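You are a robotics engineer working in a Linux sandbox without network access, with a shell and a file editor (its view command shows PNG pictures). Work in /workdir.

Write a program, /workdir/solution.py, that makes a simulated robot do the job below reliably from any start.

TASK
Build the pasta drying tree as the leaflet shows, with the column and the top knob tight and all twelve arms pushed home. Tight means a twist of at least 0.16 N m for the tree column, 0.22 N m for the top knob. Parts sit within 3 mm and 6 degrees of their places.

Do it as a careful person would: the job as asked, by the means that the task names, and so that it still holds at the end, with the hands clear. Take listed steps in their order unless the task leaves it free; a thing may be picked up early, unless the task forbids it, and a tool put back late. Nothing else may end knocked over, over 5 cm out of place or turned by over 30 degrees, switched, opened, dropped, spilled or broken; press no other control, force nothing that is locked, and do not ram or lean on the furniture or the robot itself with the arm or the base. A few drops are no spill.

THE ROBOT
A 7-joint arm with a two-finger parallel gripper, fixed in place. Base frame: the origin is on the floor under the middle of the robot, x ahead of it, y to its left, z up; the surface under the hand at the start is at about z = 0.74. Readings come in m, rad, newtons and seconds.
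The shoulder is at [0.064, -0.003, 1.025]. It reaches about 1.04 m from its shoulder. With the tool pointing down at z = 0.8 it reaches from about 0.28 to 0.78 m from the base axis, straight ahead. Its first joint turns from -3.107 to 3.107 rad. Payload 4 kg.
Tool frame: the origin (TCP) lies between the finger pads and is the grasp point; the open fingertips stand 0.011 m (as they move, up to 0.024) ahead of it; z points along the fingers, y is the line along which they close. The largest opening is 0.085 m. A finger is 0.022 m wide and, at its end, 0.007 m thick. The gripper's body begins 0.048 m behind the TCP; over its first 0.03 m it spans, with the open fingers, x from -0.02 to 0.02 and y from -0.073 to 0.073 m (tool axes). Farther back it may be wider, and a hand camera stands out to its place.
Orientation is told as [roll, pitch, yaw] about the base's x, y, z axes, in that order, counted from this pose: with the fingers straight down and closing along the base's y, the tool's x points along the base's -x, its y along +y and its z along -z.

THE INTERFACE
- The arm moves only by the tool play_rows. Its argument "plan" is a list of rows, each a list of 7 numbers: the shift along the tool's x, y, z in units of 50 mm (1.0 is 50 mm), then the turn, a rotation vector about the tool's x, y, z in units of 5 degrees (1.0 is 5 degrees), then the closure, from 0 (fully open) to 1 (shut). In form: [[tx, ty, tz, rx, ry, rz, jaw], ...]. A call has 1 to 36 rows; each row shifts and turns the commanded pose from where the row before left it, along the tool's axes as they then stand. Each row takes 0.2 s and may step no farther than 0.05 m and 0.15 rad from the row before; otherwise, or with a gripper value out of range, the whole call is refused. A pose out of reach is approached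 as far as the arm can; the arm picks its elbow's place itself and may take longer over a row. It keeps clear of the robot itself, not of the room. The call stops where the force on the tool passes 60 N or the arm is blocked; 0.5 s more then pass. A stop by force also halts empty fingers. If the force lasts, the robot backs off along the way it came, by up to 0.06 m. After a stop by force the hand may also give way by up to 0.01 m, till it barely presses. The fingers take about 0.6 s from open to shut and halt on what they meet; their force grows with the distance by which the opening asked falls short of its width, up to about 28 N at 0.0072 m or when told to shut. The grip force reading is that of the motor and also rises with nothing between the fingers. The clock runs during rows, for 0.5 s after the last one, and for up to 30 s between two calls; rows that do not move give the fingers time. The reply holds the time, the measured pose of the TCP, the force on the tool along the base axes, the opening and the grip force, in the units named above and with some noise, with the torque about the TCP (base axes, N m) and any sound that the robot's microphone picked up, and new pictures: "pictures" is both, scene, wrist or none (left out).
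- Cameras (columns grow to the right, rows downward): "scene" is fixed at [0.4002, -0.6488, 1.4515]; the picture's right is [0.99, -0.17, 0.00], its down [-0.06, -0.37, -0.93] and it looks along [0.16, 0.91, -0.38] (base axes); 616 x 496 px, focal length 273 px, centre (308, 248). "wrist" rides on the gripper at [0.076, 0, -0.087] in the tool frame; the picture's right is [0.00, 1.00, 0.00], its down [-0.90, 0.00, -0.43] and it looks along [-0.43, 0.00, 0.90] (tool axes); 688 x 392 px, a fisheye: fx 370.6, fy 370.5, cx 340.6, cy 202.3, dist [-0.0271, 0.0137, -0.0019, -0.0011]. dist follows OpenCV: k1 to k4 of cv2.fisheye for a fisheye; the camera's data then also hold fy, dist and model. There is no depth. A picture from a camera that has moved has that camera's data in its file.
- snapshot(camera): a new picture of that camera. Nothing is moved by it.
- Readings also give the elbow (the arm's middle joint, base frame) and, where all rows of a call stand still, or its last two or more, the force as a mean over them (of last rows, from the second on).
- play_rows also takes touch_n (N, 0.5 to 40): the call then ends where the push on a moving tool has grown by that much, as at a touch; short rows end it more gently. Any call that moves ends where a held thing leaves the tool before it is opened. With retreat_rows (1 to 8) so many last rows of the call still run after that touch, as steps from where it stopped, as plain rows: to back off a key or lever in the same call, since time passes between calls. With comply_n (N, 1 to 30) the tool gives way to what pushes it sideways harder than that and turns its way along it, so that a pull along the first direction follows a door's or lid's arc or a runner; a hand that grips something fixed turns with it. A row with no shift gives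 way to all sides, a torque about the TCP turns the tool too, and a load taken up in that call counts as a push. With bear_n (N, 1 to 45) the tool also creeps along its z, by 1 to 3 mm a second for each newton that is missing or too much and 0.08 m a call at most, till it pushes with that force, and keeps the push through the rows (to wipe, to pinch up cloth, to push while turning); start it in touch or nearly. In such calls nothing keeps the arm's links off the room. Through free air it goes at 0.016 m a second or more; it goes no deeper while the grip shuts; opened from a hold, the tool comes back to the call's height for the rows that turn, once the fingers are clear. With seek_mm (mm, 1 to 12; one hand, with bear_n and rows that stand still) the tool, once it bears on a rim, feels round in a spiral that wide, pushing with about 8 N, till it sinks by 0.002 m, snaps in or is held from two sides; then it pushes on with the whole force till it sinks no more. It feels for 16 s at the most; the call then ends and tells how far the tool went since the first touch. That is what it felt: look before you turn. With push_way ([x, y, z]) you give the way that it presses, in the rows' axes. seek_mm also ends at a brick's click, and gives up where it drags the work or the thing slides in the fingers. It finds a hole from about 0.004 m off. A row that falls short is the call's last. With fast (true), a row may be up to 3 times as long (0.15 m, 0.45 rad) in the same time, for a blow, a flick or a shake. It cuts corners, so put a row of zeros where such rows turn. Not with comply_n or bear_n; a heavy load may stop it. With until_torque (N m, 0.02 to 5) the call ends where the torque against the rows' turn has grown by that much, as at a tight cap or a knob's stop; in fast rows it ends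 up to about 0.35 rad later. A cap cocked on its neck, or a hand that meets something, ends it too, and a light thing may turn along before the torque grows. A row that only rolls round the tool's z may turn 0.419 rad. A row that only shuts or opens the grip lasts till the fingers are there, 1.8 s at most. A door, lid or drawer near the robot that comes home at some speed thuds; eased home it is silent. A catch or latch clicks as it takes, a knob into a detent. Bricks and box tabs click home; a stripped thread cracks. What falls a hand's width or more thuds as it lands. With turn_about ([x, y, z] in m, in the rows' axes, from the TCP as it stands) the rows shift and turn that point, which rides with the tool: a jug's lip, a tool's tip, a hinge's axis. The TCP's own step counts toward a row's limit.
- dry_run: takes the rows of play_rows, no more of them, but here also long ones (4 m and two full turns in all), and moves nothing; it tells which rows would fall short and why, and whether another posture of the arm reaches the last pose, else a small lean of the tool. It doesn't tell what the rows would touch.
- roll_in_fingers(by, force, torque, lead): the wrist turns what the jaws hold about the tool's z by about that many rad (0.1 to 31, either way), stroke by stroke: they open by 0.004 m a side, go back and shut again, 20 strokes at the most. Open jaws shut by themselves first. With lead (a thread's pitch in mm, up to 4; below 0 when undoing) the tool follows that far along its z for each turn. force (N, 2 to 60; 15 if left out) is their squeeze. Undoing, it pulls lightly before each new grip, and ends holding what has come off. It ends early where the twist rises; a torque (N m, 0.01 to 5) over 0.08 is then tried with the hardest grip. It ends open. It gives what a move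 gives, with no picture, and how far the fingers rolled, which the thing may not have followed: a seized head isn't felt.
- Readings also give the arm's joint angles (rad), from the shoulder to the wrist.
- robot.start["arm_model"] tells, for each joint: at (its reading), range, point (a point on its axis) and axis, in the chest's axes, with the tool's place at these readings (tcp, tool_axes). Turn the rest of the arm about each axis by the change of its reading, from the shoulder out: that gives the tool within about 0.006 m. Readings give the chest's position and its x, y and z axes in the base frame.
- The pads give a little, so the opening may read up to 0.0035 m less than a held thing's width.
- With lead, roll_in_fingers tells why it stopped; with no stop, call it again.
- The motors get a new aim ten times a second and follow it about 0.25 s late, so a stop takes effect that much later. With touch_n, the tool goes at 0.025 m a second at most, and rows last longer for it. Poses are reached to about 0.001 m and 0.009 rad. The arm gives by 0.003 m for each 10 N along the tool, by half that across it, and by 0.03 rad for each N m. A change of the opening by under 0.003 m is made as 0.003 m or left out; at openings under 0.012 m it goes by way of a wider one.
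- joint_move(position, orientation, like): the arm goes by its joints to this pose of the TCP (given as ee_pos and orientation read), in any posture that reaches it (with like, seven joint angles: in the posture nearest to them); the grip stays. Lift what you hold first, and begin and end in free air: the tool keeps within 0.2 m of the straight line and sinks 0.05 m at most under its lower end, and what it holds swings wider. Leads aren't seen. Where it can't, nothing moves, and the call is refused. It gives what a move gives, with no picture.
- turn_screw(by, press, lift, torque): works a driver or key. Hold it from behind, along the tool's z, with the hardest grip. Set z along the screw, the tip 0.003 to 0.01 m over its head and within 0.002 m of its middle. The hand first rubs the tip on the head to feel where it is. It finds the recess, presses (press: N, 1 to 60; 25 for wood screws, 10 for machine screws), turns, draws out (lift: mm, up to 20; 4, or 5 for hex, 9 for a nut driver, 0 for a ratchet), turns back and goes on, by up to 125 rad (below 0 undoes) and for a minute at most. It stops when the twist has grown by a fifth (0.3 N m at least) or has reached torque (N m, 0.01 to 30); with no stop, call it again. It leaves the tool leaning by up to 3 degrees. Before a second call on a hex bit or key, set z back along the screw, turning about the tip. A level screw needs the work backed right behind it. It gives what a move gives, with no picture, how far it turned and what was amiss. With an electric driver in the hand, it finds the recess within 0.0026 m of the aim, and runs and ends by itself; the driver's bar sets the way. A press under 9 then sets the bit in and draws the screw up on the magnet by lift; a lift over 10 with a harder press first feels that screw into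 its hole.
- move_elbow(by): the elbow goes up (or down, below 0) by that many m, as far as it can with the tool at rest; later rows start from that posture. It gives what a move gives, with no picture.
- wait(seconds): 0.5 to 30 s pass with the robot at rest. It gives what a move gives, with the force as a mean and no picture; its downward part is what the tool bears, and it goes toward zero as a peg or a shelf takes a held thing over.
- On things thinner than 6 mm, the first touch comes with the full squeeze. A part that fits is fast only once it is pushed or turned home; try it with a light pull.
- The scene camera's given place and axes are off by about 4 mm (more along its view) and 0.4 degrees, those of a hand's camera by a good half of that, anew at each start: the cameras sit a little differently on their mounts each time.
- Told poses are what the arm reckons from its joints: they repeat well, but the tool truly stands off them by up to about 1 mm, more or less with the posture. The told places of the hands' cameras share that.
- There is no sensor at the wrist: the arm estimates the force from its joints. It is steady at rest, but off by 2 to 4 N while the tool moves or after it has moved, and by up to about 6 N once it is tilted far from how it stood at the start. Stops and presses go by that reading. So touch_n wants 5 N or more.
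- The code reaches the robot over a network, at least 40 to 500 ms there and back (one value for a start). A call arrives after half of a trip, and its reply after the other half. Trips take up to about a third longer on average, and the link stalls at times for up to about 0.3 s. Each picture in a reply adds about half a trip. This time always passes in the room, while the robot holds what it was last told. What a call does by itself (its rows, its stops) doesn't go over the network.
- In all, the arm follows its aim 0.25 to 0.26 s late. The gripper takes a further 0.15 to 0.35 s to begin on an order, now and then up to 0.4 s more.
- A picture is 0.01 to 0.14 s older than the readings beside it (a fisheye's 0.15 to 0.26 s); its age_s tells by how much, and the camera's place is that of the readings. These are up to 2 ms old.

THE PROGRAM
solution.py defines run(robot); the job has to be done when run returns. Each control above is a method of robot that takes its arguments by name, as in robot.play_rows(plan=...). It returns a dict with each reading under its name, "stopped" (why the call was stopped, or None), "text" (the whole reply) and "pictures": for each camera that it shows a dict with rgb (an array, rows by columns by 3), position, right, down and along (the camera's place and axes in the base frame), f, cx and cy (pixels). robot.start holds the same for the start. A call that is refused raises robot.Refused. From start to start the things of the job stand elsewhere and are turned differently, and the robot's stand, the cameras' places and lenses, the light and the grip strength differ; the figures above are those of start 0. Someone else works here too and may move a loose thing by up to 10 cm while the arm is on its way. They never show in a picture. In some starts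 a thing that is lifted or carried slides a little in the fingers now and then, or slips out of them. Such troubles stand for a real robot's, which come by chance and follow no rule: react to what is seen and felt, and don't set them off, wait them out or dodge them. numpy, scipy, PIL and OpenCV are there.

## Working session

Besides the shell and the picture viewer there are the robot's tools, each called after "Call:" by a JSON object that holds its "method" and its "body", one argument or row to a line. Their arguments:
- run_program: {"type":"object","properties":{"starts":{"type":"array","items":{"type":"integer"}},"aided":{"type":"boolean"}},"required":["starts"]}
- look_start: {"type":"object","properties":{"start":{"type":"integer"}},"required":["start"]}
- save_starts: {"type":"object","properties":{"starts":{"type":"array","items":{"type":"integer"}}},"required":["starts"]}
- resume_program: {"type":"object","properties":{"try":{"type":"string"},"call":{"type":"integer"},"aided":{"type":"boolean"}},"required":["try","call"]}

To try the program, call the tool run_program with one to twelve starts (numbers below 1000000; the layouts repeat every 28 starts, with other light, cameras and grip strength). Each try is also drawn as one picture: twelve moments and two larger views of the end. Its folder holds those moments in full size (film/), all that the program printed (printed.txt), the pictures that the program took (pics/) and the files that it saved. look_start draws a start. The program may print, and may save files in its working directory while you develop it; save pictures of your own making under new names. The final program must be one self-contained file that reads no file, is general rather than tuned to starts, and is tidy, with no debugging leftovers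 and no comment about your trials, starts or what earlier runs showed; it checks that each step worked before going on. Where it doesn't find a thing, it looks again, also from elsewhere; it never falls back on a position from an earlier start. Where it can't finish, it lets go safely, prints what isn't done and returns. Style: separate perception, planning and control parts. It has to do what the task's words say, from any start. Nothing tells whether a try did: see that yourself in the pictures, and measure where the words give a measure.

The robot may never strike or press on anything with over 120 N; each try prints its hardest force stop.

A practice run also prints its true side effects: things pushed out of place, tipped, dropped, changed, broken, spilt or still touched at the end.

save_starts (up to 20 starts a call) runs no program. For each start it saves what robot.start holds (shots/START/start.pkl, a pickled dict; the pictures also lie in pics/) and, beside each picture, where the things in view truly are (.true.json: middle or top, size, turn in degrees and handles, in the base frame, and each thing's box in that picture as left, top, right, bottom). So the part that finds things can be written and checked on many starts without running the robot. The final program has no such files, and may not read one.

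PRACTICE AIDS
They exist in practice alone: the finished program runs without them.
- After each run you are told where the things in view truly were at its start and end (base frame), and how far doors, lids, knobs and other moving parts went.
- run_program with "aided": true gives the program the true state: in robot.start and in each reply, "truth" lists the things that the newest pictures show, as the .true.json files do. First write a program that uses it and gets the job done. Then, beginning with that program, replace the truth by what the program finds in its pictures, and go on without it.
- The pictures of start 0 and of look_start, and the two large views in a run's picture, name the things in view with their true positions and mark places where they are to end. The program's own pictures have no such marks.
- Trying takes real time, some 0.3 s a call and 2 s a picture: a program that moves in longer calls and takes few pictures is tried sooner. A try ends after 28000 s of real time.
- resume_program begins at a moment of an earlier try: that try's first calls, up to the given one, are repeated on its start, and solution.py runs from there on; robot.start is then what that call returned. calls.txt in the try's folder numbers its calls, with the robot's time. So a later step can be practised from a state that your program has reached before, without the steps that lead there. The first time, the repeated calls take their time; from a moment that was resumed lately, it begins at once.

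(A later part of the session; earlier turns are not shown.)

```bash
cd /workdir && cat src/70*.py src/90*.py
```

```text
# ======================================================================================
# Control: looking
# ======================================================================================

class Eyes:
    """Takes the hand camera to where it is needed and keeps the scene up to date."""

    SWEEP_STEP, SWEEP_HEIGHT, SAFE_HEIGHT = np.radians(17), 1.175, 1.04
    SWEEPS = ((0.52, 0.0, 0.0), (0.44, 0.5, 0.35), (0.56, 0.25, -0.3), (0.38, 0.75, 0.0))
    HOLE_CONTRAST, TREE_MOVED, TREE_TURNED = 0.17, 0.0025, np.radians(3)

    def __init__(self, arm, scene, planner):
        self.arm, self.kin, self.scene, self.planner = arm, arm.kin, scene, planner
        self.camera, self.latest = HandCamera(), None
        self.bearings, self.sweeps = [], 0

    def look(self):
        """A view from where the hand is, without what the held part hides."""
        picture = self.arm.picture()
        if self.camera.table_tint is None:
            self.camera.learn_tint([picture])
        self.latest = View(self.camera, picture, self.arm.opening)
        return self.latest.without([self.arm.load()] if self.arm.held else [])

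    def look_from(self, poses, costs, opening=None):
        """A view from the best of the poses that can be reached."""
        spheres = self.arm.spheres(None if self.arm.held else opening)
        poses = self.planner.best_viewpoints(stack(poses), np.array(costs), spheres, self.arm.posture())
        for pose in poses[:2] + poses[3:40:8]:
            with contextlib.suppress(NoWay):
                self.arm.travel(pose, self.scene.obstacles(), opening)
                return self.look()
        raise NoWay("there is no room to look from")

    def look_at(self, point, side, slant, distance, spread=np.pi, aims=((0.35, 0.0),)):
        """A view of the point, as nearly as there is room from this side, at this slant and from so far."""
        options = list(itertools.product(
            np.arange(-spread, spread + 0.01, np.pi / 12), (0, -0.15, 0.15, -0.35), (0, 0.04, 0.09, 0.16), aims))
        poses = [aimed_at(point, side + a, slant + b, distance + c, *aim) for a, b, c, aim in options]
        return self.look_from(poses, [abs(a) + 1.5 * abs(b) + 5 * c for a, b, c, _ in options])

    def look_down_on(self, point, turn, distance):
        """A view from straight above, with the camera on this side as seen from the robot."""
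        options = list(itertools.product(np.radians(np.arange(-150, 151, 15)), (0.3, 0.15, 0.45), (0, 0.05, 0.12, 0.2)))
        poses = [aimed_at(point, self.kin.bearing_of(point) + a, 0.0, distance + c, b) for a, b, c in options]
        return self.look_from(poses, [abs(a - turn) + abs(b - 0.3) + 8 * c for a, b, c in options], MAX_OPENING)

    # ---- the table

    def station(self, at, distance, twist, height):
        return holding(CAMERA_PLACE, at_height(self.kin.shoulder + distance * heading(at), height),
                       tool_axes(at - np.pi / 2 + twist))

    def first_sweep(self):
        """Views along an arc over the table: to the left, then to the right, as far as the table goes."""
        arm, views, self.bearings = self.arm, [], []
        arm.move(Pose(at_height(arm.pose.p, max(arm.pose.p[2], self.SAFE_HEIGHT + 0.06)), arm.pose.R))
        first, (distance, _, twist) = self.kin.bearing_of(arm.pose.p), self.SWEEPS[0]
        for steps, ahead in ((range(8), (0.45, 2.0)), (range(-1, -8, -1), (-1.0, 0.08))):
            for at in first + self.SWEEP_STEP * np.array(steps):
                arm.travel(self.station(at, distance, twist, self.SWEEP_HEIGHT), [Wall(self.SAFE_HEIGHT * UP, UP)])
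                views.append(self.look())
                self.bearings.append(at)
                seen = wrap(self.kin.bearing_of(table_points(views[-1:], self.kin.shoulder)) - at)
                if np.sum((seen > ahead[0]) & (seen < ahead[1])) < 200:
                    break
        self.camera.learn_tint([view.picture for view in views])
        return [View(self.camera, view.picture, MAX_OPENING) for view in views]

    def sweep(self):
        """Views along the arc again, each time from somewhere else."""
        self.sweeps += 1
        distance, phase, twist = self.SWEEPS[self.sweeps % len(self.SWEEPS)]
        height = max([self.SWEEP_HEIGHT] + [part.reversed().p[2] + 0.14 for part in self.scene.mounted])
        bearings, views = np.sort(self.bearings) + (phase - 0.5) * self.SWEEP_STEP, []
        options = list(itertools.product((0, 0.06), (0, 0.05)))
        for at in bearings[::1 if self.kin.bearing_of(self.arm.pose.p) < bearings.mean() else -1]:
            with contextlib.suppress(NoWay):
                poses = [self.station(at, distance - less, twist, height + rise) for less, rise in options]
                views.append(self.look_from(poses, [8 * (less + rise) for less, rise in options], MAX_OPENING))
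        if not views:
            raise Trouble("there is no way to look over the table")
        return views

    def survey(self):
        """Finds the table and all that is on it, and the camera's mounting error."""
        scene, views = self.scene, self.first_sweep()
        scene.table = find_table(views, scene.shoulder)
        scene.leaflet = find_leaflet(views, scene.table)
        scene.racks = find_racks([view.without(scene.screens()) for view in views], scene.table)
        finder = Finder(views, scene)
        bases = finder.standing(BASE)
        if not (bases and finder.standing(COLUMN)):
            views += self.sweep()
        self.calibrate(bases[:1] + finder.standing(HUB)[:3], views)
        self.take_stock(views)
        views += [self.look_down_on(scene.base.middle, turn, distance)
                  for turn, distance in ((-2.2, 0.33), (-1.6, 0.22), (0.0, 0.22), (1.6, 0.22), (2.2, 0.33))]
        self.calibrate([scene.base] + scene.of_kind(HUB) + scene.of_kind(SPACER), views)
        self.take_stock(views)

    def calibrate(self, parts, views):
        fit = OutlineFit(parts, [sliding(0.01)] * len(parts), views, calibrate=True)
        fit.run(0.012)
        fit.run(0.004)

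    def take_stock(self, views):
        """Finds the racks, the base, the tree on it and the parts that are still loose."""
        scene = self.scene
        scene.racks = find_racks([view.without(scene.screens()) for view in views], scene.table) or scene.racks
        bases = Finder(views, replace(scene, mounted=[])).standing(BASE, 0.35 if scene.mounted else 0.6)
        if not scene.mounted:
            if not bases:
                raise Lost("the base was not found")
            scene.base = bases[0]
        else:
            if bases and level_distance(bases[0].middle, scene.base.middle) > 0.004:
                scene.move_tree(bases[0].middle - scene.base.middle)
            self.check_tree()
            if not all(arm.support for arm in scene.built(ARM)):
                self.inspect_arms()
        finder, scene.loose = Finder(views, scene), []
        for kind, count in KIT.items():
            if left := count - len(scene.built(kind)) - bool(self.arm.held and self.arm.held.kind is kind):
                scene.loose += sorted(finder.all_of(kind, left), key=scene.trust, reverse=True)[:left]
        trace("stock", [(part.kind.name, round(part.support, 2)) for part in scene.loose])

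    # ---- single parts

    def refit(self, part, views):
        """A better estimate of a loose part, which takes its place in the scene."""
        views = [view.without([thing for thing in self.scene.mounted if thing.middle[2] > part.middle[2]])
                 for view in views]
        if part.standing:
            shift = sighted(part, views, 0.5)
            better = None if shift is None else replace(part, pose=part.pose.shifted(shift))
        else:
            better = seen_lying(part, views)
        if better is None or better.support < 0.4:
            self.scene.misses.append(part.middle)
            raise Lost(f"the {part.kind.name} is no longer where it was seen")
        trace("refit", part.kind.name, better.support, (better.middle - part.middle) * 1e3, better.middle)
        self.scene.loose[self.scene.loose.index(part)] = better
        return better

    def hole_turn(self, hub, views):
        """The turn that brings the hub's x onto one of its holes, or None if they are not seen."""
        turn, contrast = hole_yaw(hub, views)
        trace("   yaw", np.degrees(turn), contrast, np.degrees(bearing(hub.pose.R[:, 0]) + turn) % 90)
        return turn if contrast > self.HOLE_CONTRAST else None

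    def check_held(self):
        """Takes the pose of the part in the hand from the latest view."""
        arm, expected = self.arm, self.arm.load()
        found = seen_in_hand(expected, arm.pose, self.latest)
        trace("held", found.kind.name, support(expected, [self.latest]), found.support, "foot",
              expected.pose.local(found.pose.p) @ expected.pose.R.T @ arm.pose.R * 1e3, "tip",
              np.degrees(turn_vector(found.pose.R @ expected.pose.R.T) @ arm.pose.R[:, 1]), arm.opening * 1e3)
        if found.support > 0.33:
            arm.held = Held(found.kind, found.pose.inverse() @ arm.pose)
        astray = np.linalg.norm(expected.pose.local([found.pose.p, found.middle])[:, :2], axis=1).max()
        if not arm.grips(found.kind) or found.kind is ARM and (found.support <= 0.33 or astray > 0.0035):
            raise BadGrip(f"the {found.kind.name} has shifted in the fingers")

    # ---- the tree

    def track(self, part, view):
        """Shifts the tree to where the view shows this part of it; returns how far, infinite if it is not seen."""
        shift = sighted(part, [view.without(self.scene.built(ARM))], 0.45, 0.7)
        if shift is None:
            return np.inf
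        self.scene.move_tree(shift)
        return np.linalg.norm(shift)

    def trunk(self):
        """What is known to stand on the axis of the tree, as one part."""
        parts = [part for part in self.scene.built(COLUMN, HUB, SPACER) if part.support]
        return stacked(parts) if parts else self.scene.base

    def check_tree(self):
        """Looks from two sides for where the tree stands, for its last part and for the holes of its hubs.

        Returns whether the holes of all hubs were seen.
        """
        scene, hubs, last = self.scene, self.scene.built(HUB), self.scene.built(COLUMN, HUB, SPACER, KNOB)[-1]
        point = scene.on_axis(min(last.pose.p[2], stack_height(1)) + 0.014 + 0.04 * (last.kind is COLUMN))
        views = [self.look_at(point, bearing(self.arm.pose.world(CAMERA_PLACE) - point), 1.0, 0.21)]
        views.append(self.look_at(point, bearing(views[0].pose.p - point) - np.copysign(1.3, self.arm.posture()[5]),
                                  1.0, 0.21))
        views = [view.without(scene.built(ARM)) for view in views]
        shift = sighted(self.trunk(), views, 0.5)
        if shift is None:
            raise Lost("the tree is no longer where it was seen")
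        scene.move_tree(shift)
        trace("tree", shift * 1e3, scene.base.pose.p)
        if not last.support:
            last.support = float(sighted(last, views, 0.33) is not None)
            scene.mounted = [part for part in scene.mounted if part is not last or last.support]
        turns = {hub: turn for hub in scene.built(HUB) if (turn := self.hole_turn(hub, views)) is not None}
        self.turn_hubs(turns)
        return len(turns) == len(hubs)

    def turn_hubs(self, turns):
        """Takes over measured turns of hubs; hubs that the knob locks can only turn with the whole tree."""
        common = np.median(list(turns.values())) if turns and self.scene.built(KNOB) else 0.0
        common *= abs(common) > self.TREE_TURNED
        self.scene.move_tree(turn=common)
        for hub, turn in turns.items():
            hub.pose = hub.pose @ spin(turn - common)

    def confirm(self, part):
        """Checks that a part that was put on the axis of the tree is there."""
        if not part.support:
            view = self.look()
            part.support = float(sighted(part, [view], 0.4) is not None)
            if not part.support or self.track(self.trunk(), view) > self.TREE_MOVED:
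                self.check_tree()
        if not part.support:
            raise Lost(f"the {part.kind.name} is not on the tree")

    def sight_post(self, post):
        """Looks past the held part at the base or the rod below; returns whether the hand had to go elsewhere."""
        view = self.look()
        self.check_held()
        moved = self.track(post, view.without(self.scene.built(HUB, SPACER)))
        if post.kind is BASE and moved == np.inf:
            raise Lost("the base is no longer where it was seen")
        if post.kind is BASE or moved <= self.TREE_MOVED:
            return False
        self.check_tree()
        return True

    def measure_hole(self, hub, way):
        """Looks past the held arm at the hole that faces this way; returns its pose as it is seen."""
        aims = list(itertools.product((0.55, 0.35), (-0.3, 0.3)))
        self.look_at(hub.middle + HUB.radius * way, bearing(way), 0.92, 0.22, np.pi / 4, aims)
        self.check_held()
        view = self.latest.without([self.arm.load(), *self.scene.built(ARM)])
        if self.track(self.trunk(), view) > self.TREE_MOVED:
            self.check_tree()
        offset = hole_offset(hub, max(hole_poses(hub.pose), key=lambda hole: hole.axis @ way).axis, view)
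        if offset is None:
            self.check_tree()
        turn, rise = offset or (0.0, 0.0)
        self.turn_hubs({hub: turn})
        return max(self.scene.free_holes(hub), key=lambda hole: hole.axis @ way).shifted(rise * UP)

    def hanging_in(self, hole, views):
        """The arm that the views show in this hole, or None."""
        core = self.scene.built(HUB, SPACER, KNOB)
        arm = seen_in_hole(hole, [view.without(core) for view in views])
        trace("   hanging", arm.support, self.scene.protrusion(arm) * 1e3, np.degrees(np.arcsin(-arm.pose.axis[2])),
              np.degrees(wrap(bearing(arm.pose.axis) - bearing(hole.axis))))
        return arm if arm.support > 0.3 else None

    def inspect_arms(self):
        """Looks down on all four sides of the tree and takes the arms as they are seen in their holes."""
        scene, hubs = self.scene, self.scene.built(HUB)
        views = [self.look_down_on(hole.advanced(0.11).p, wrap(self.arm.posture()[5]), 0.27)
                 for hole in hole_poses(hubs[1].pose)]
        shift = sighted(self.trunk(), [view.without(scene.built(ARM, KNOB)) for view in views], 0.4)
        if shift is not None:
            scene.move_tree(shift)
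        arms = [self.hanging_in(hole, views) for hub in hubs for hole in hole_poses(hub.pose)]
        scene.mounted = scene.built(COLUMN, HUB, SPACER, KNOB) + [arm for arm in arms if arm]


# ======================================================================================
# The job
# ======================================================================================

class Job:
    """The steps of the leaflet. Each can be begun again after trouble."""

    LEVELS = ("bottom", "middle", "top")
    ATTEMPTS, YAW_TOLERANCE, PROTRUSION = 7, np.radians(3), 0.0022
    TORQUE_MARGIN = 1.35

    def __init__(self, robot):
        self.arm = Arm(robot)
        self.scene = Scene(self.arm.kin.shoulder)
        self.planner = GraspPlanner(self.arm.kin, self.scene)
        self.eyes = Eyes(self.arm, self.scene, self.planner)
        self.hands = Hands(self.arm, self.eyes)
        self.left = list(self.steps())

    def steps(self):
        yield "looking over the table", self.eyes.survey
        yield "setting the column on its stud", self.set_column
        yield "screwing the column tight", self.screw_column
        for level, name in enumerate(self.LEVELS):
            yield f"fitting the {name} hub", functools.partial(self.fit_hub, level)
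            yield f"fitting the {name} spacer", functools.partial(self.fit_spacer, level)
        yield "staggering the hubs", self.stagger_hubs
        yield "setting the knob on the rod", self.set_knob
        yield "screwing the knob tight", self.screw_knob
        for (level, name), count in itertools.product(enumerate(self.LEVELS), range(1, 5)):
            yield f"fitting arm {count} of the {name} hub", functools.partial(self.fit_arms, level, count)
        yield "checking that all arms are home", self.check_arms

    def work(self):
        """Does the steps in their order, up to one that keeps failing."""
        while self.left and self.persist(*self.left[0]):
            del self.left[0]

    def persist(self, name, step):
        trace("STEP", name)
        trouble = None
        for attempt in range(self.ATTEMPTS):
            try:
                if trouble and self.scene.base:
                    self.recover(trouble, thorough=attempt > 1 and attempt % 2 == 0)
                step()
                return True
            except Trouble as error:
                trouble = error
                print(f"Trouble while {name}: {trouble}.")
                trace("TROUBLE", trouble)
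        return False

    def recover(self, trouble, thorough):
        """Looks over the table again if something is not in its place, and gives up a bad grip."""
        if thorough or isinstance(trouble, Lost):
            self.eyes.take_stock(self.eyes.sweep())
        if self.arm.held and (thorough or isinstance(trouble, BadGrip)):
            self.hands.put_aside()

    def stand_clear(self):
        """Puts down what is still held and takes the hand up and away from the tree."""
        arm = self.arm
        with contextlib.suppress(Trouble):
            if arm.held:
                self.hands.put_aside()
        with contextlib.suppress(Trouble):
            if self.scene.base and arm.pose.p[2] < stack_height(3) + 0.07:
                self.eyes.look_down_on(self.scene.on_axis(stack_height(3)), wrap(arm.posture()[5]), 0.25)

    def rod(self):
        return Part(ROD, upright(self.scene.on_axis(stack_height(0))))

    def set_column(self):
        if not self.scene.built(COLUMN):
            self.hands.mount(COLUMN, self.scene.base, TABLE_Z + BASE.length - FREE_DROP)
        self.eyes.confirm(self.scene.built(COLUMN)[0])

    def screw_column(self):
        holds = [grasp(COLUMN, lean, -0.009, 0.07) for lean in (0.85, 0.7, 1.1)]
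        self.screw_tight(self.scene.built(COLUMN)[0], TABLE_Z + BASE_HEIGHT, COLUMN_TORQUE + 0.06,
                         grasp(ROD, 0.0, 0.0, COLUMN.length - 0.035), ROD, holds, 0.9)

    def screw_tight(self, part, seat, torque, top_hold, top, holds, stroke):
        """Spins a part down by its top, which is of the kind top, and tightens it with one of the holds."""
        for _ in range(4):
            turns_left = (part.pose.p[2] - seat) / THREAD_PITCH
            self.hands.spin_down(part, top_hold, top, 2 * np.pi * turns_left + 8)
            part.pose = upright(self.scene.on_axis(seat))
            if self.hands.tighten(part, holds, self.TORQUE_MARGIN * torque, stroke):
                self.eyes.check_tree()
                return
        raise Trouble(f"the {part.kind.name} does not get tight")

    def fit_hub(self, level):
        hubs = self.scene.built(HUB)
        if len(hubs) == level:
            yaw = bearing(hubs[-1].pose.R[:, 0]) + HUB_STAGGER if hubs else self.planner.first_hub_yaw()
            self.hands.mount(HUB, self.rod(), stack_height(level), yaw)
        hub = self.scene.built(HUB)[level]
        self.eyes.confirm(hub)
        if (turn := self.eyes.hole_turn(hub, [self.eyes.latest])) is not None:
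            self.eyes.turn_hubs({hub: turn})

    def fit_spacer(self, level):
        if len(self.scene.built(SPACER)) == level:
            self.hands.mount(SPACER, self.rod(), stack_height(level) + HUB.length)
        self.eyes.confirm(self.scene.built(SPACER)[level])

    def stagger_hubs(self):
        """Turns the upper hubs until each stands 30 degrees on from the one below."""
        hubs = self.scene.built(HUB)
        for _ in range(6):
            if not self.eyes.check_tree():
                raise Trouble("the holes of a hub are not seen")
            yaws = np.array([bearing(hub.pose.R[:, 0]) for hub in hubs])
            errors = wrap(yaws - yaws[0] - HUB_STAGGER * np.arange(3), np.pi / 2)
            if np.ptp(errors) < self.YAW_TOLERANCE:
                return
            wrong = 1 if abs(errors[1]) > self.YAW_TOLERANCE / 2 else 2
            self.hands.turn_hub(hubs[wrong], -errors[wrong])
        raise Trouble("the hubs do not stay staggered")

    def set_knob(self):
        if not self.scene.built(KNOB):
            self.hands.mount(KNOB, self.rod(), stack_height(0) + ROD.length - FREE_DROP)
        self.eyes.confirm(self.scene.built(KNOB)[0])

    def screw_knob(self):
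        hold = grasp(KNOB, 0.0, 0.0, KNOB_CENTRE - 0.012)
        self.screw_tight(self.scene.built(KNOB)[0], stack_height(3), KNOB_TORQUE, hold, KNOB, [hold], 1.4)

    def fit_arms(self, level, count):
        hub = self.scene.built(HUB)[level]
        while len(self.scene.arms_of(hub)) < count:
            self.hands.plug_in(hub)
            for _ in range(2):
                if self.scene.protrusion(self.scene.mounted[-1]) > 2 * self.PROTRUSION:
                    self.hands.push_home(self.scene.mounted[-1])

    def check_arms(self):
        """Looks at all arms; fits those that are missing and pushes home those that stand out."""
        scene = self.scene
        for _ in range(3):
            self.eyes.inspect_arms()
            standing_out = [arm for arm in scene.built(ARM) if scene.protrusion(arm) > self.PROTRUSION]
            if len(scene.built(ARM)) == KIT[ARM] and not standing_out:
                return
            for arm in standing_out:
                self.hands.push_home(arm)
            for level in range(3):
                self.fit_arms(level, 4)
        raise Trouble("not all arms stay home")


def run(robot):
    job = Job(robot)
    try:
        job.work()
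    finally:
        job.stand_clear()
        print("Not done: " + "; ".join(name for name, _ in job.left) + "." if job.left else "The tree is built.")
```

```bash
cd /workdir && cat src/80*.py; cat exp/trace.py
```

```text
# ======================================================================================
# Control: handling the parts
# ======================================================================================

class Hands:
    """Picks parts up, fits them and lets them go."""

    def __init__(self, arm, eyes):
        self.arm, self.eyes, self.scene, self.planner = arm, eyes, eyes.scene, eyes.planner

    def go(self, pose, opening=None):
        self.arm.travel(pose, self.scene.obstacles(), opening)

    # ---- taking and leaving

    def fetch(self, kind, targets):
        """Sees to it that a part of this kind is held with a grasp that suits one of the targets."""
        arm, planner = self.arm, self.planner
        if arm.held and arm.held.kind is kind and planner.placings(arm.held, targets, arm.posture()):
            return
        if arm.held:
            self.put_aside()
        placing = planner.placing_table(kind, targets)
        if placing.max() <= 0:
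            raise NoWay(f"the place of the {kind.name} cannot be reached")
        for _ in range(2):
            if pick := planner.next_pick(kind, placing, arm.posture()):
                self.pick_up(self.examined(pick))
                return
            places = planner.free_places(kind, arm.pose.p)[::4]
            if not (pick := planner.next_pick(kind, planner.placing_table(kind, places), arm.posture())):
                break
            self.pick_up(self.examined(pick))
            self.put_aside()
        raise Lost(f"no {kind.name} is seen where it can be picked up")

    def examined(self, pick):
        """Goes to the start of the pick and corrects it by close views of the part."""
        kind, views = pick.part.kind, []
        start = pick.tool.advanced(-self.planner.BACK_OFF)
        trace("pick", kind.name, pick.score, "lean", np.arccos(-pick.grasp.axis[2]), pick.grasp.p * 1e3)
        if not pick.part.standing:
            options = list(itertools.product((-0.09, 0.09, -0.06, 0.06, 0.0), (0.02, 0.07, 0.14)))
            poses = [start.shifted(aside * start.R[:, 1] + rise * UP) for aside, rise in options]
            costs = [3 * rise - 6 * abs(aside) for aside, rise in options]
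            views.append(self.eyes.look_from(poses, costs, open_width(kind)))
        elif kind is HUB and unit(start.world(CAMERA_PLACE) - pick.part.middle)[2] > 0.75:
            views.append(self.eyes.look_at(pick.part.middle, bearing(start.R[:, 0]), 0.9, 0.18))
        self.go(start, open_width(kind))
        views.append(self.eyes.look())
        pick = pick.following(self.eyes.refit(pick.part, views))
        if self.planner.pick_ease(pick.part, stack([pick.tool]))[0] < -0.7:
            raise Trouble(f"there is no room for the fingers at the {kind.name}")
        if kind is HUB:
            pick = pick.spun(self.eyes.hole_turn(Part(HUB, pick.frame), views) or 0.0)
        return pick

    def pick_up(self, pick):
        part = pick.part
        try:
            self.take_hold(part.kind, pick.frame, pick.grasp)
        except Lost:
            self.scene.misses.append(part.middle)
            raise
        self.scene.loose.remove(part)
        self.arm.move(self.arm.aim.shifted(self.planner.LIFT * UP), step=0.012)

    def approach(self, pose):
        """Brings the open fingers round a part, the last stretch ready to stop at a touch."""
        self.arm.move(pose.advanced(-0.03))
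        if self.arm.push(pose, step=0.005, touch_n=9) and self.arm.pose.gap(pose)[0] > 0.003:
            self.arm.move(pose.advanced(-0.05))
            raise Lost("the fingers met something on their way to a part")

    def close_on(self, kind):
        self.arm.grip(0)
        if not self.arm.grips(kind):
            width = self.arm.opening
            self.let_go(kind)
            raise Lost(f"the fingers closed to {1000 * width:.0f} mm and not on the {kind.name}")

    def take_hold(self, kind, frame, hold):
        """Grasps a part with this pose, so that it can be carried."""
        self.approach(frame @ hold)
        self.close_on(kind)
        error = (frame @ hold).inverse() @ self.arm.pose
        self.arm.held = Held(kind, hold @ Pose(error.p * (1, 0, 1), about(1, turn_vector(error.R)[1])))

    def let_go(self, kind):
        """Opens the fingers and draws them back."""
        self.arm.held = None
        self.arm.grip(open_width(kind))
        self.arm.move(self.arm.aim.advanced(-self.planner.RETREAT), step=0.012)

    def bring(self, targets):
        """Carries the held part to the way in of one of the targets; returns the part's pose at that target."""
        held = self.arm.held
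        for target, frame in self.planner.placings(held, targets, self.arm.posture())[:6]:
            with contextlib.suppress(NoWay):
                self.go((frame @ held.grasp).shifted(target.way_out))
                return frame
        raise BadGrip(f"the {held.kind.name} cannot be brought to its place as it is held")

    def put_aside(self):
        """Sets the held part down on a free spot of the table."""
        arm, held = self.arm, self.arm.held
        frame = self.bring(self.planner.free_places(held.kind, arm.pose.p))
        arm.move((frame @ held.grasp).shifted(0.03 * UP), step=0.012)
        arm.push((frame @ held.grasp).shifted(-(SET_DOWN_GAP + 0.003) * UP), step=0.004, touch_n=6)
        arm.push(arm.pose.shifted(0.002 * UP))
        self.scene.loose.append(Part(held.kind, frame.shifted(-SET_DOWN_GAP * UP), 1.0))
        self.let_go(held.kind)

    # ---- the parts on the axis of the tree

    def foot_height(self):
        return self.arm.load().pose.p[2]

    def hover(self, target, post):
        """Brings the held part over the post, which has to be seen there; returns the part's pose at the target."""
        def centred(pose):
            return Pose(self.scene.on_axis(pose.p[2]), pose.R)

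        frame = self.bring([target])
        if self.eyes.sight_post(post):
            frame = self.bring([replace(target, pose=centred(target.pose))])
        return centred(frame)

    def find_post(self, frame, top, depth):
        """Lowers the held part until the post with this top is in its bore; returns its tool pose at the frame."""
        arm = self.arm
        across = unit(at_height(arm.pose.R[:, 1], 0))
        for offset in search_offsets(0.0018 * np.cross(UP, across), 0.0018 * across, 25):
            seated = (frame @ arm.held.grasp).shifted(offset)
            above = seated.shifted((top + 0.005 - frame.p[2]) * UP)
            arm.move(above)
            arm.push(above.shifted(-(0.005 + depth) * UP), step=0.003, touch_n=6)
            trace("peck", offset * 1e3, (self.foot_height() - top) * 1e3, arm.force)
            if self.foot_height() < top - 0.0045:
                return seated
            arm.move(above)
        arm.move(above.shifted(0.02 * UP))
        raise Lost(f"the {arm.held.kind.name} does not go on its post")

    def lower(self, seated, rest):
        """Lowers the held part along its post until something bears it at about this height."""
        for _ in range(3):
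            self.arm.push(seated.shifted(-0.007 * UP), step=0.005, touch_n=8)
            if self.foot_height() < rest + 0.006:
                break

    def mount(self, kind, post, rest, yaw=0.0):
        """Fetches a part and leaves it on the post, with its foot at the height rest."""
        arm, top = self.arm, post.pose.p[2] + post.kind.length
        target = Target(upright(self.scene.on_axis(rest), yaw), (top + 0.025 - rest) * UP, kind is HUB)
        self.fetch(kind, [target])
        frame = target.pose
        try:
            frame = self.hover(target, post)
            seated = self.find_post(frame, top, min(0.015, top - rest + 0.0065))
            if top - rest > FREE_DROP + 0.001:
                self.lower(seated, rest)
            trace("rest", (self.foot_height() - rest) * 1e3, arm.force)
            if self.foot_height() < rest - 0.0045:
                arm.move(arm.pose.shifted((top + 0.025 - self.foot_height()) * UP))
                raise Lost(f"there is nothing under the {kind.name}")
            arm.push(arm.pose.shifted(0.0012 * UP))
        except Lost:
            if arm.held or level_distance(arm.pose.p, frame.p) > 0.05:
                raise
        self.scene.mounted.append(Part(kind, frame))
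        self.let_go(kind)

    def reach_round(self, part, holds, turn):
        """Brings the open fingers round a mounted part for turning it; earlier holds are preferred."""
        frame, hold = self.planner.mounted_grip(
            part, stack(holds), 0.1 * np.arange(len(holds)), self.arm.posture(), turn)
        self.go((frame @ hold).advanced(-self.planner.RETREAT), max(open_width(part.kind), 0.04))
        self.approach(frame @ hold)
        return frame, hold

    def turn_hub(self, hub, turn):
        """Turns a hub that sits on the rod."""
        holds = [grasp(HUB, lean, -0.005, level, high)
                 for lean, level in ((1.4, 0.013), (1.2, 0.01), (1.0, 0.007), (0.8, 0.004)) for high in (False, True)]
        frame, hold = self.reach_round(hub, holds, turn)
        self.close_on(HUB)
        self.arm.play([frame @ spin(angle) @ hold for angle in np.linspace(0, turn, int(abs(turn) / 0.06) + 2)[1:]])
        hub.pose = hub.pose @ spin(turn)
        self.let_go(HUB)

    def spin_down(self, part, hold, kind, most):
        """Rolls a part down its thread by something of this kind at its top, until the twist rises or by most."""
        self.reach_round(part, [hold], -1.5)
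        rolled, stopped = 0.0, False
        while rolled < most - 2 and not stopped:
            self.arm.keep_elbow_up(0.05)
            angle, stopped = self.arm.roll(min(most - rolled, 12.0), THREAD_PITCH)
            trace("rolled", angle, stopped, self.arm.pose.p)
            rolled += max(angle, 1.0)
        self.let_go(kind)

    def tighten(self, part, holds, torque, stroke):
        """Turns a part slowly, grip after grip; returns whether twice in a row a short turn met the torque."""
        arm, firm = self.arm, 0
        frame, hold = self.reach_round(part, holds, -stroke)
        for count in itertools.count():
            self.close_on(part.kind)
            stop = arm.play([frame @ spin(-angle) @ hold for angle in np.arange(0.04, stroke, 0.04)], until_torque=torque)
            turned = -turn_vector(arm.pose.R @ (frame @ hold).R.T)[2]
            trace("tighten", turned, stop, arm.reply["ft_torque"], arm.force)
            met = bool(stop) and stop != FELL_SHORT
            firm = firm + 1 if met and turned < 0.35 else 0
            if firm == 2 or count >= (9 if met else 3):
                self.let_go(part.kind)
                return firm == 2
            arm.grip(open_width(part.kind))
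            arm.play([frame @ spin(-angle) @ hold for angle in np.linspace(turned, 0, int(abs(turned) / 0.1) + 2)[1:]])

    # ---- the arms

    def plug_in(self, hub):
        """Fetches an arm and pushes it home in a free hole of the hub."""
        arm, scene = self.arm, self.scene
        self.fetch(ARM, [hole_target(hole) for hole in scene.free_holes(hub)])
        options = self.planner.placings(arm.held, [hole_target(hole) for hole in scene.free_holes(hub)], arm.posture())
        if not options:
            raise BadGrip("the arm cannot be brought to a hole as it is held")
        hole = self.eyes.measure_hole(hub, options[0][0].pose.axis)
        frame = self.bring([hole_target(hole)])
        with contextlib.suppress(Lost):
            if not Insertion(arm, frame).from_outside():
                raise Trouble("the arm does not go into its hole")
        self.release_in(hole)

    def release_in(self, hole):
        """Lets an arm go in a hole, and looks whether it is there."""
        scene = self.scene
        scene.mounted.append(hanging(hole))
        self.let_go(ARM)
        if seen := self.eyes.hanging_in(hole, [self.eyes.look()]):
            scene.mounted[-1] = seen
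        else:
            self.eyes.inspect_arms()
            if not any(part.distance(hole.advanced(0.04).p) < 0.004 for part in scene.built(ARM)):
                raise Lost("the arm is not in its hole")

    def push_home(self, part):
        """Takes hold of an arm that stands out of its hole and pushes it to the bottom."""
        holes = [hole for hub in self.scene.built(HUB) for hole in hole_poses(hub.pose)]
        hole = min(holes, key=lambda hole: part.distance(hole.advanced(0.03).p))
        frame, hold = self.planner.mounted_grip(part, *grasp_choices(ARM), self.arm.posture())
        self.go((frame @ hold).advanced(-self.planner.RETREAT), open_width(ARM))
        self.take_hold(ARM, frame, hold)
        out = max(self.scene.protrusion(part), 0.0)
        self.scene.mounted.remove(part)
        with contextlib.suppress(Lost):
            Insertion(self.arm, frame.advanced(-out)).from_inside()
        self.release_in(hole)


class Insertion:
    """Pushes the held arm into a hole by feel; frame is its pose at the bottom. Depths count from there outwards."""

    OUTSIDE, ENTERED, NEARLY, PRESSED, FORCED = 0.0225, 0.014, 0.0025, -0.0025, -0.0065
    MISS, JAM, BOTTOM = 2.6, 3.2, 3.0

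    def __init__(self, arm, frame):
        self.arm, self.way, self.home = arm, frame.axis, frame @ arm.held.grasp
        self.free = arm.force

    def press(self, depth, step=0.002):
        """Aims the tip at this depth; returns with what force it is held back."""
        self.arm.push(self.home.shifted(depth * self.way), step)
        force = self.arm.force - self.free
        trace("   press", depth * 1e3, "at", (self.arm.pose.p - self.home.p) @ self.way * 1e3, "F",
              np.array([force @ self.way, force @ np.cross(UP, self.way), force[2]]))
        return force @ self.way

    def give_way(self):
        """Follows the sideways force, which would wedge the arm in the hole."""
        force = self.arm.force - self.free
        aside = force - (force @ self.way) * self.way
        self.home = self.home.shifted(0.0004 * max(np.linalg.norm(aside) - 1.5, 0) * unit(aside))

    def from_outside(self):
        """Feels for the hole and pushes on to its bottom; returns whether it got there, else it draws out."""
        first = self.home
        for offset in search_offsets(0.0018 * UP, 0.0018 * np.cross(UP, self.way), 13):
            self.home = first.shifted(offset)
            self.press(self.OUTSIDE, 0.006)
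            self.free = self.arm.force
            trace("probe", offset * 1e3)
            if self.press(self.ENTERED) < self.MISS and self.from_inside():
                return True
            self.press(self.OUTSIDE, 0.005)
        self.press(0.035, 0.006)
        return False

    def from_inside(self):
        """Pushes on to the bottom; returns whether that was felt."""
        self.give_way()
        nearly = self.press(self.NEARLY, 0.004)
        if nearly > self.JAM:
            return False
        self.give_way()
        if self.press(self.PRESSED) - nearly < self.BOTTOM:
            forced = self.press(self.FORCED)
            back = self.press(self.NEARLY + 0.001)
            if forced - back < 0.8 * self.BOTTOM or back > self.JAM:
                return False
            self.press(self.PRESSED - (0.003 if forced < 8 else 0.001))
        self.press((self.arm.pose.p - self.home.p) @ self.way - 0.001)
        return True




import os, pickle, io, sys, time as _time
np.set_printoptions(precision=4, suppress=True, linewidth=250)
_S = dict(robot=None, calls=0, time=0, truth=None, job=None, cpu=0.0, last=None)
class _P(pickle.Pickler):
    def persistent_id(s, o):
        if isinstance(o, type) and globals().get(o.__name__) is o and o.__module__ == Pose.__module__: return ('c', o.__name__)
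        if isinstance(o, Kind) and globals().get(o.name.upper()) is o: return ('c', o.name.upper())
def _state():
    j = _S['job']
    if j is None: return None
    b = io.BytesIO(); e = j.eyes
    _P(b).dump(dict(scene=e.scene, camera=e.camera, kin=e.kin, bearings=e.bearings, held=e.arm.held, aim=e.arm.aim, closure=e.arm.closure, left=len(j.left), sweeps=e.sweeps))
    return b.getvalue()
def trace(*a):
    def f(v):
        if isinstance(v, (float, np.floating)): return f"{v:.2f}"
        if isinstance(v, np.ndarray): return str(np.round(v, 4 if np.abs(v).max() < 1.3 and a[0] in ('refit', 'tree', 'rolled') else 1))
        return str(v)[:600]
    with open('trace.txt', 'a') as o: o.write(f"[{_S['calls']} {_S['time']:.0f}s c{_S['cpu']:.0f}] " + ' '.join(map(f, a)) + '\n')
    if a[0] in ('STEP', 'TROUBLE'):
        with open('states.pkl', 'ab') as o: pickle.dump((_S['calls'], str(a[1]), _state()), o)
class _Spy:
    def __init__(s, r): s.r = r; s.start = r.start; s.Refused = r.Refused
    def __getattr__(s, n):
        def call(**k):
            before = _state() if k.get('pictures') else None
            if _S['last'] is not None: _S['cpu'] += _time.process_time() - _S['last']
            r = getattr(s.r, n)(**k); _S['calls'] += 1; _S['time'] = r['time']
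            odd = [l.split(';')[0] for l in r['text'].split('\n') if l.split(':')[0] not in ('time','ee_pos','orientation','force','ft_torque','width','grip_force','joint angles','elbow','chest position','chest axes','truth','mean force','joints allow a turn about the tool\'s z of') and not l.startswith('picture') and l.strip() and not (n == 'roll_in_fingers' and l.split(':')[0] in ('fingers rolled', 'strokes')) and not (n == 'move_elbow' and l.startswith('out of reach')) and 'torque grew' not in l and 'changed by as much' not in l]
            if odd: trace('   !', n, ' | '.join(odd))
            with open('calls.pkl', 'ab') as o:
                pickle.dump(dict(n=n, i=_S['calls'], k={a: b for a, b in k.items() if a != 'plan'}, rows=len(k.get('plan', ())), r={a: b for a, b in r.items() if a != 'pictures'}, state=before, pic={a: b for a, b in r['pictures']['wrist'].items() if a != 'rgb'} if r.get('pictures') else None), o)
            _S['last'] = _time.process_time()
            return r
        return call
_init = Job.__init__
def _new(self, robot):
    st = None
    if '_RESUME' in globals():
        import base64, zlib
        class _U(pickle.Unpickler):
            def persistent_load(s, pid): return globals()[pid[1]]
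        st = _U(io.BytesIO(zlib.decompress(base64.b64decode(_RESUME)))).load()
        Kinematics.__init__ = lambda k, start: k.__dict__.update(st['kin'].__dict__)
    _init(self, robot); _S['job'] = self
    if st:
        self.scene.__dict__.update(st['scene'].__dict__)
        self.eyes.camera, self.eyes.bearings, self.eyes.sweeps = st['camera'], st['bearings'], st['sweeps']
        self.arm.held, self.arm.aim, self.arm.closure = st['held'], st['aim'], st['closure']
        self.left = self.left[-st['left']:][:_STEPS]; _S['calls'] = _CALL
Job.__init__ = _new
_run = run
def run(robot):
    _run(_Spy(robot))
```

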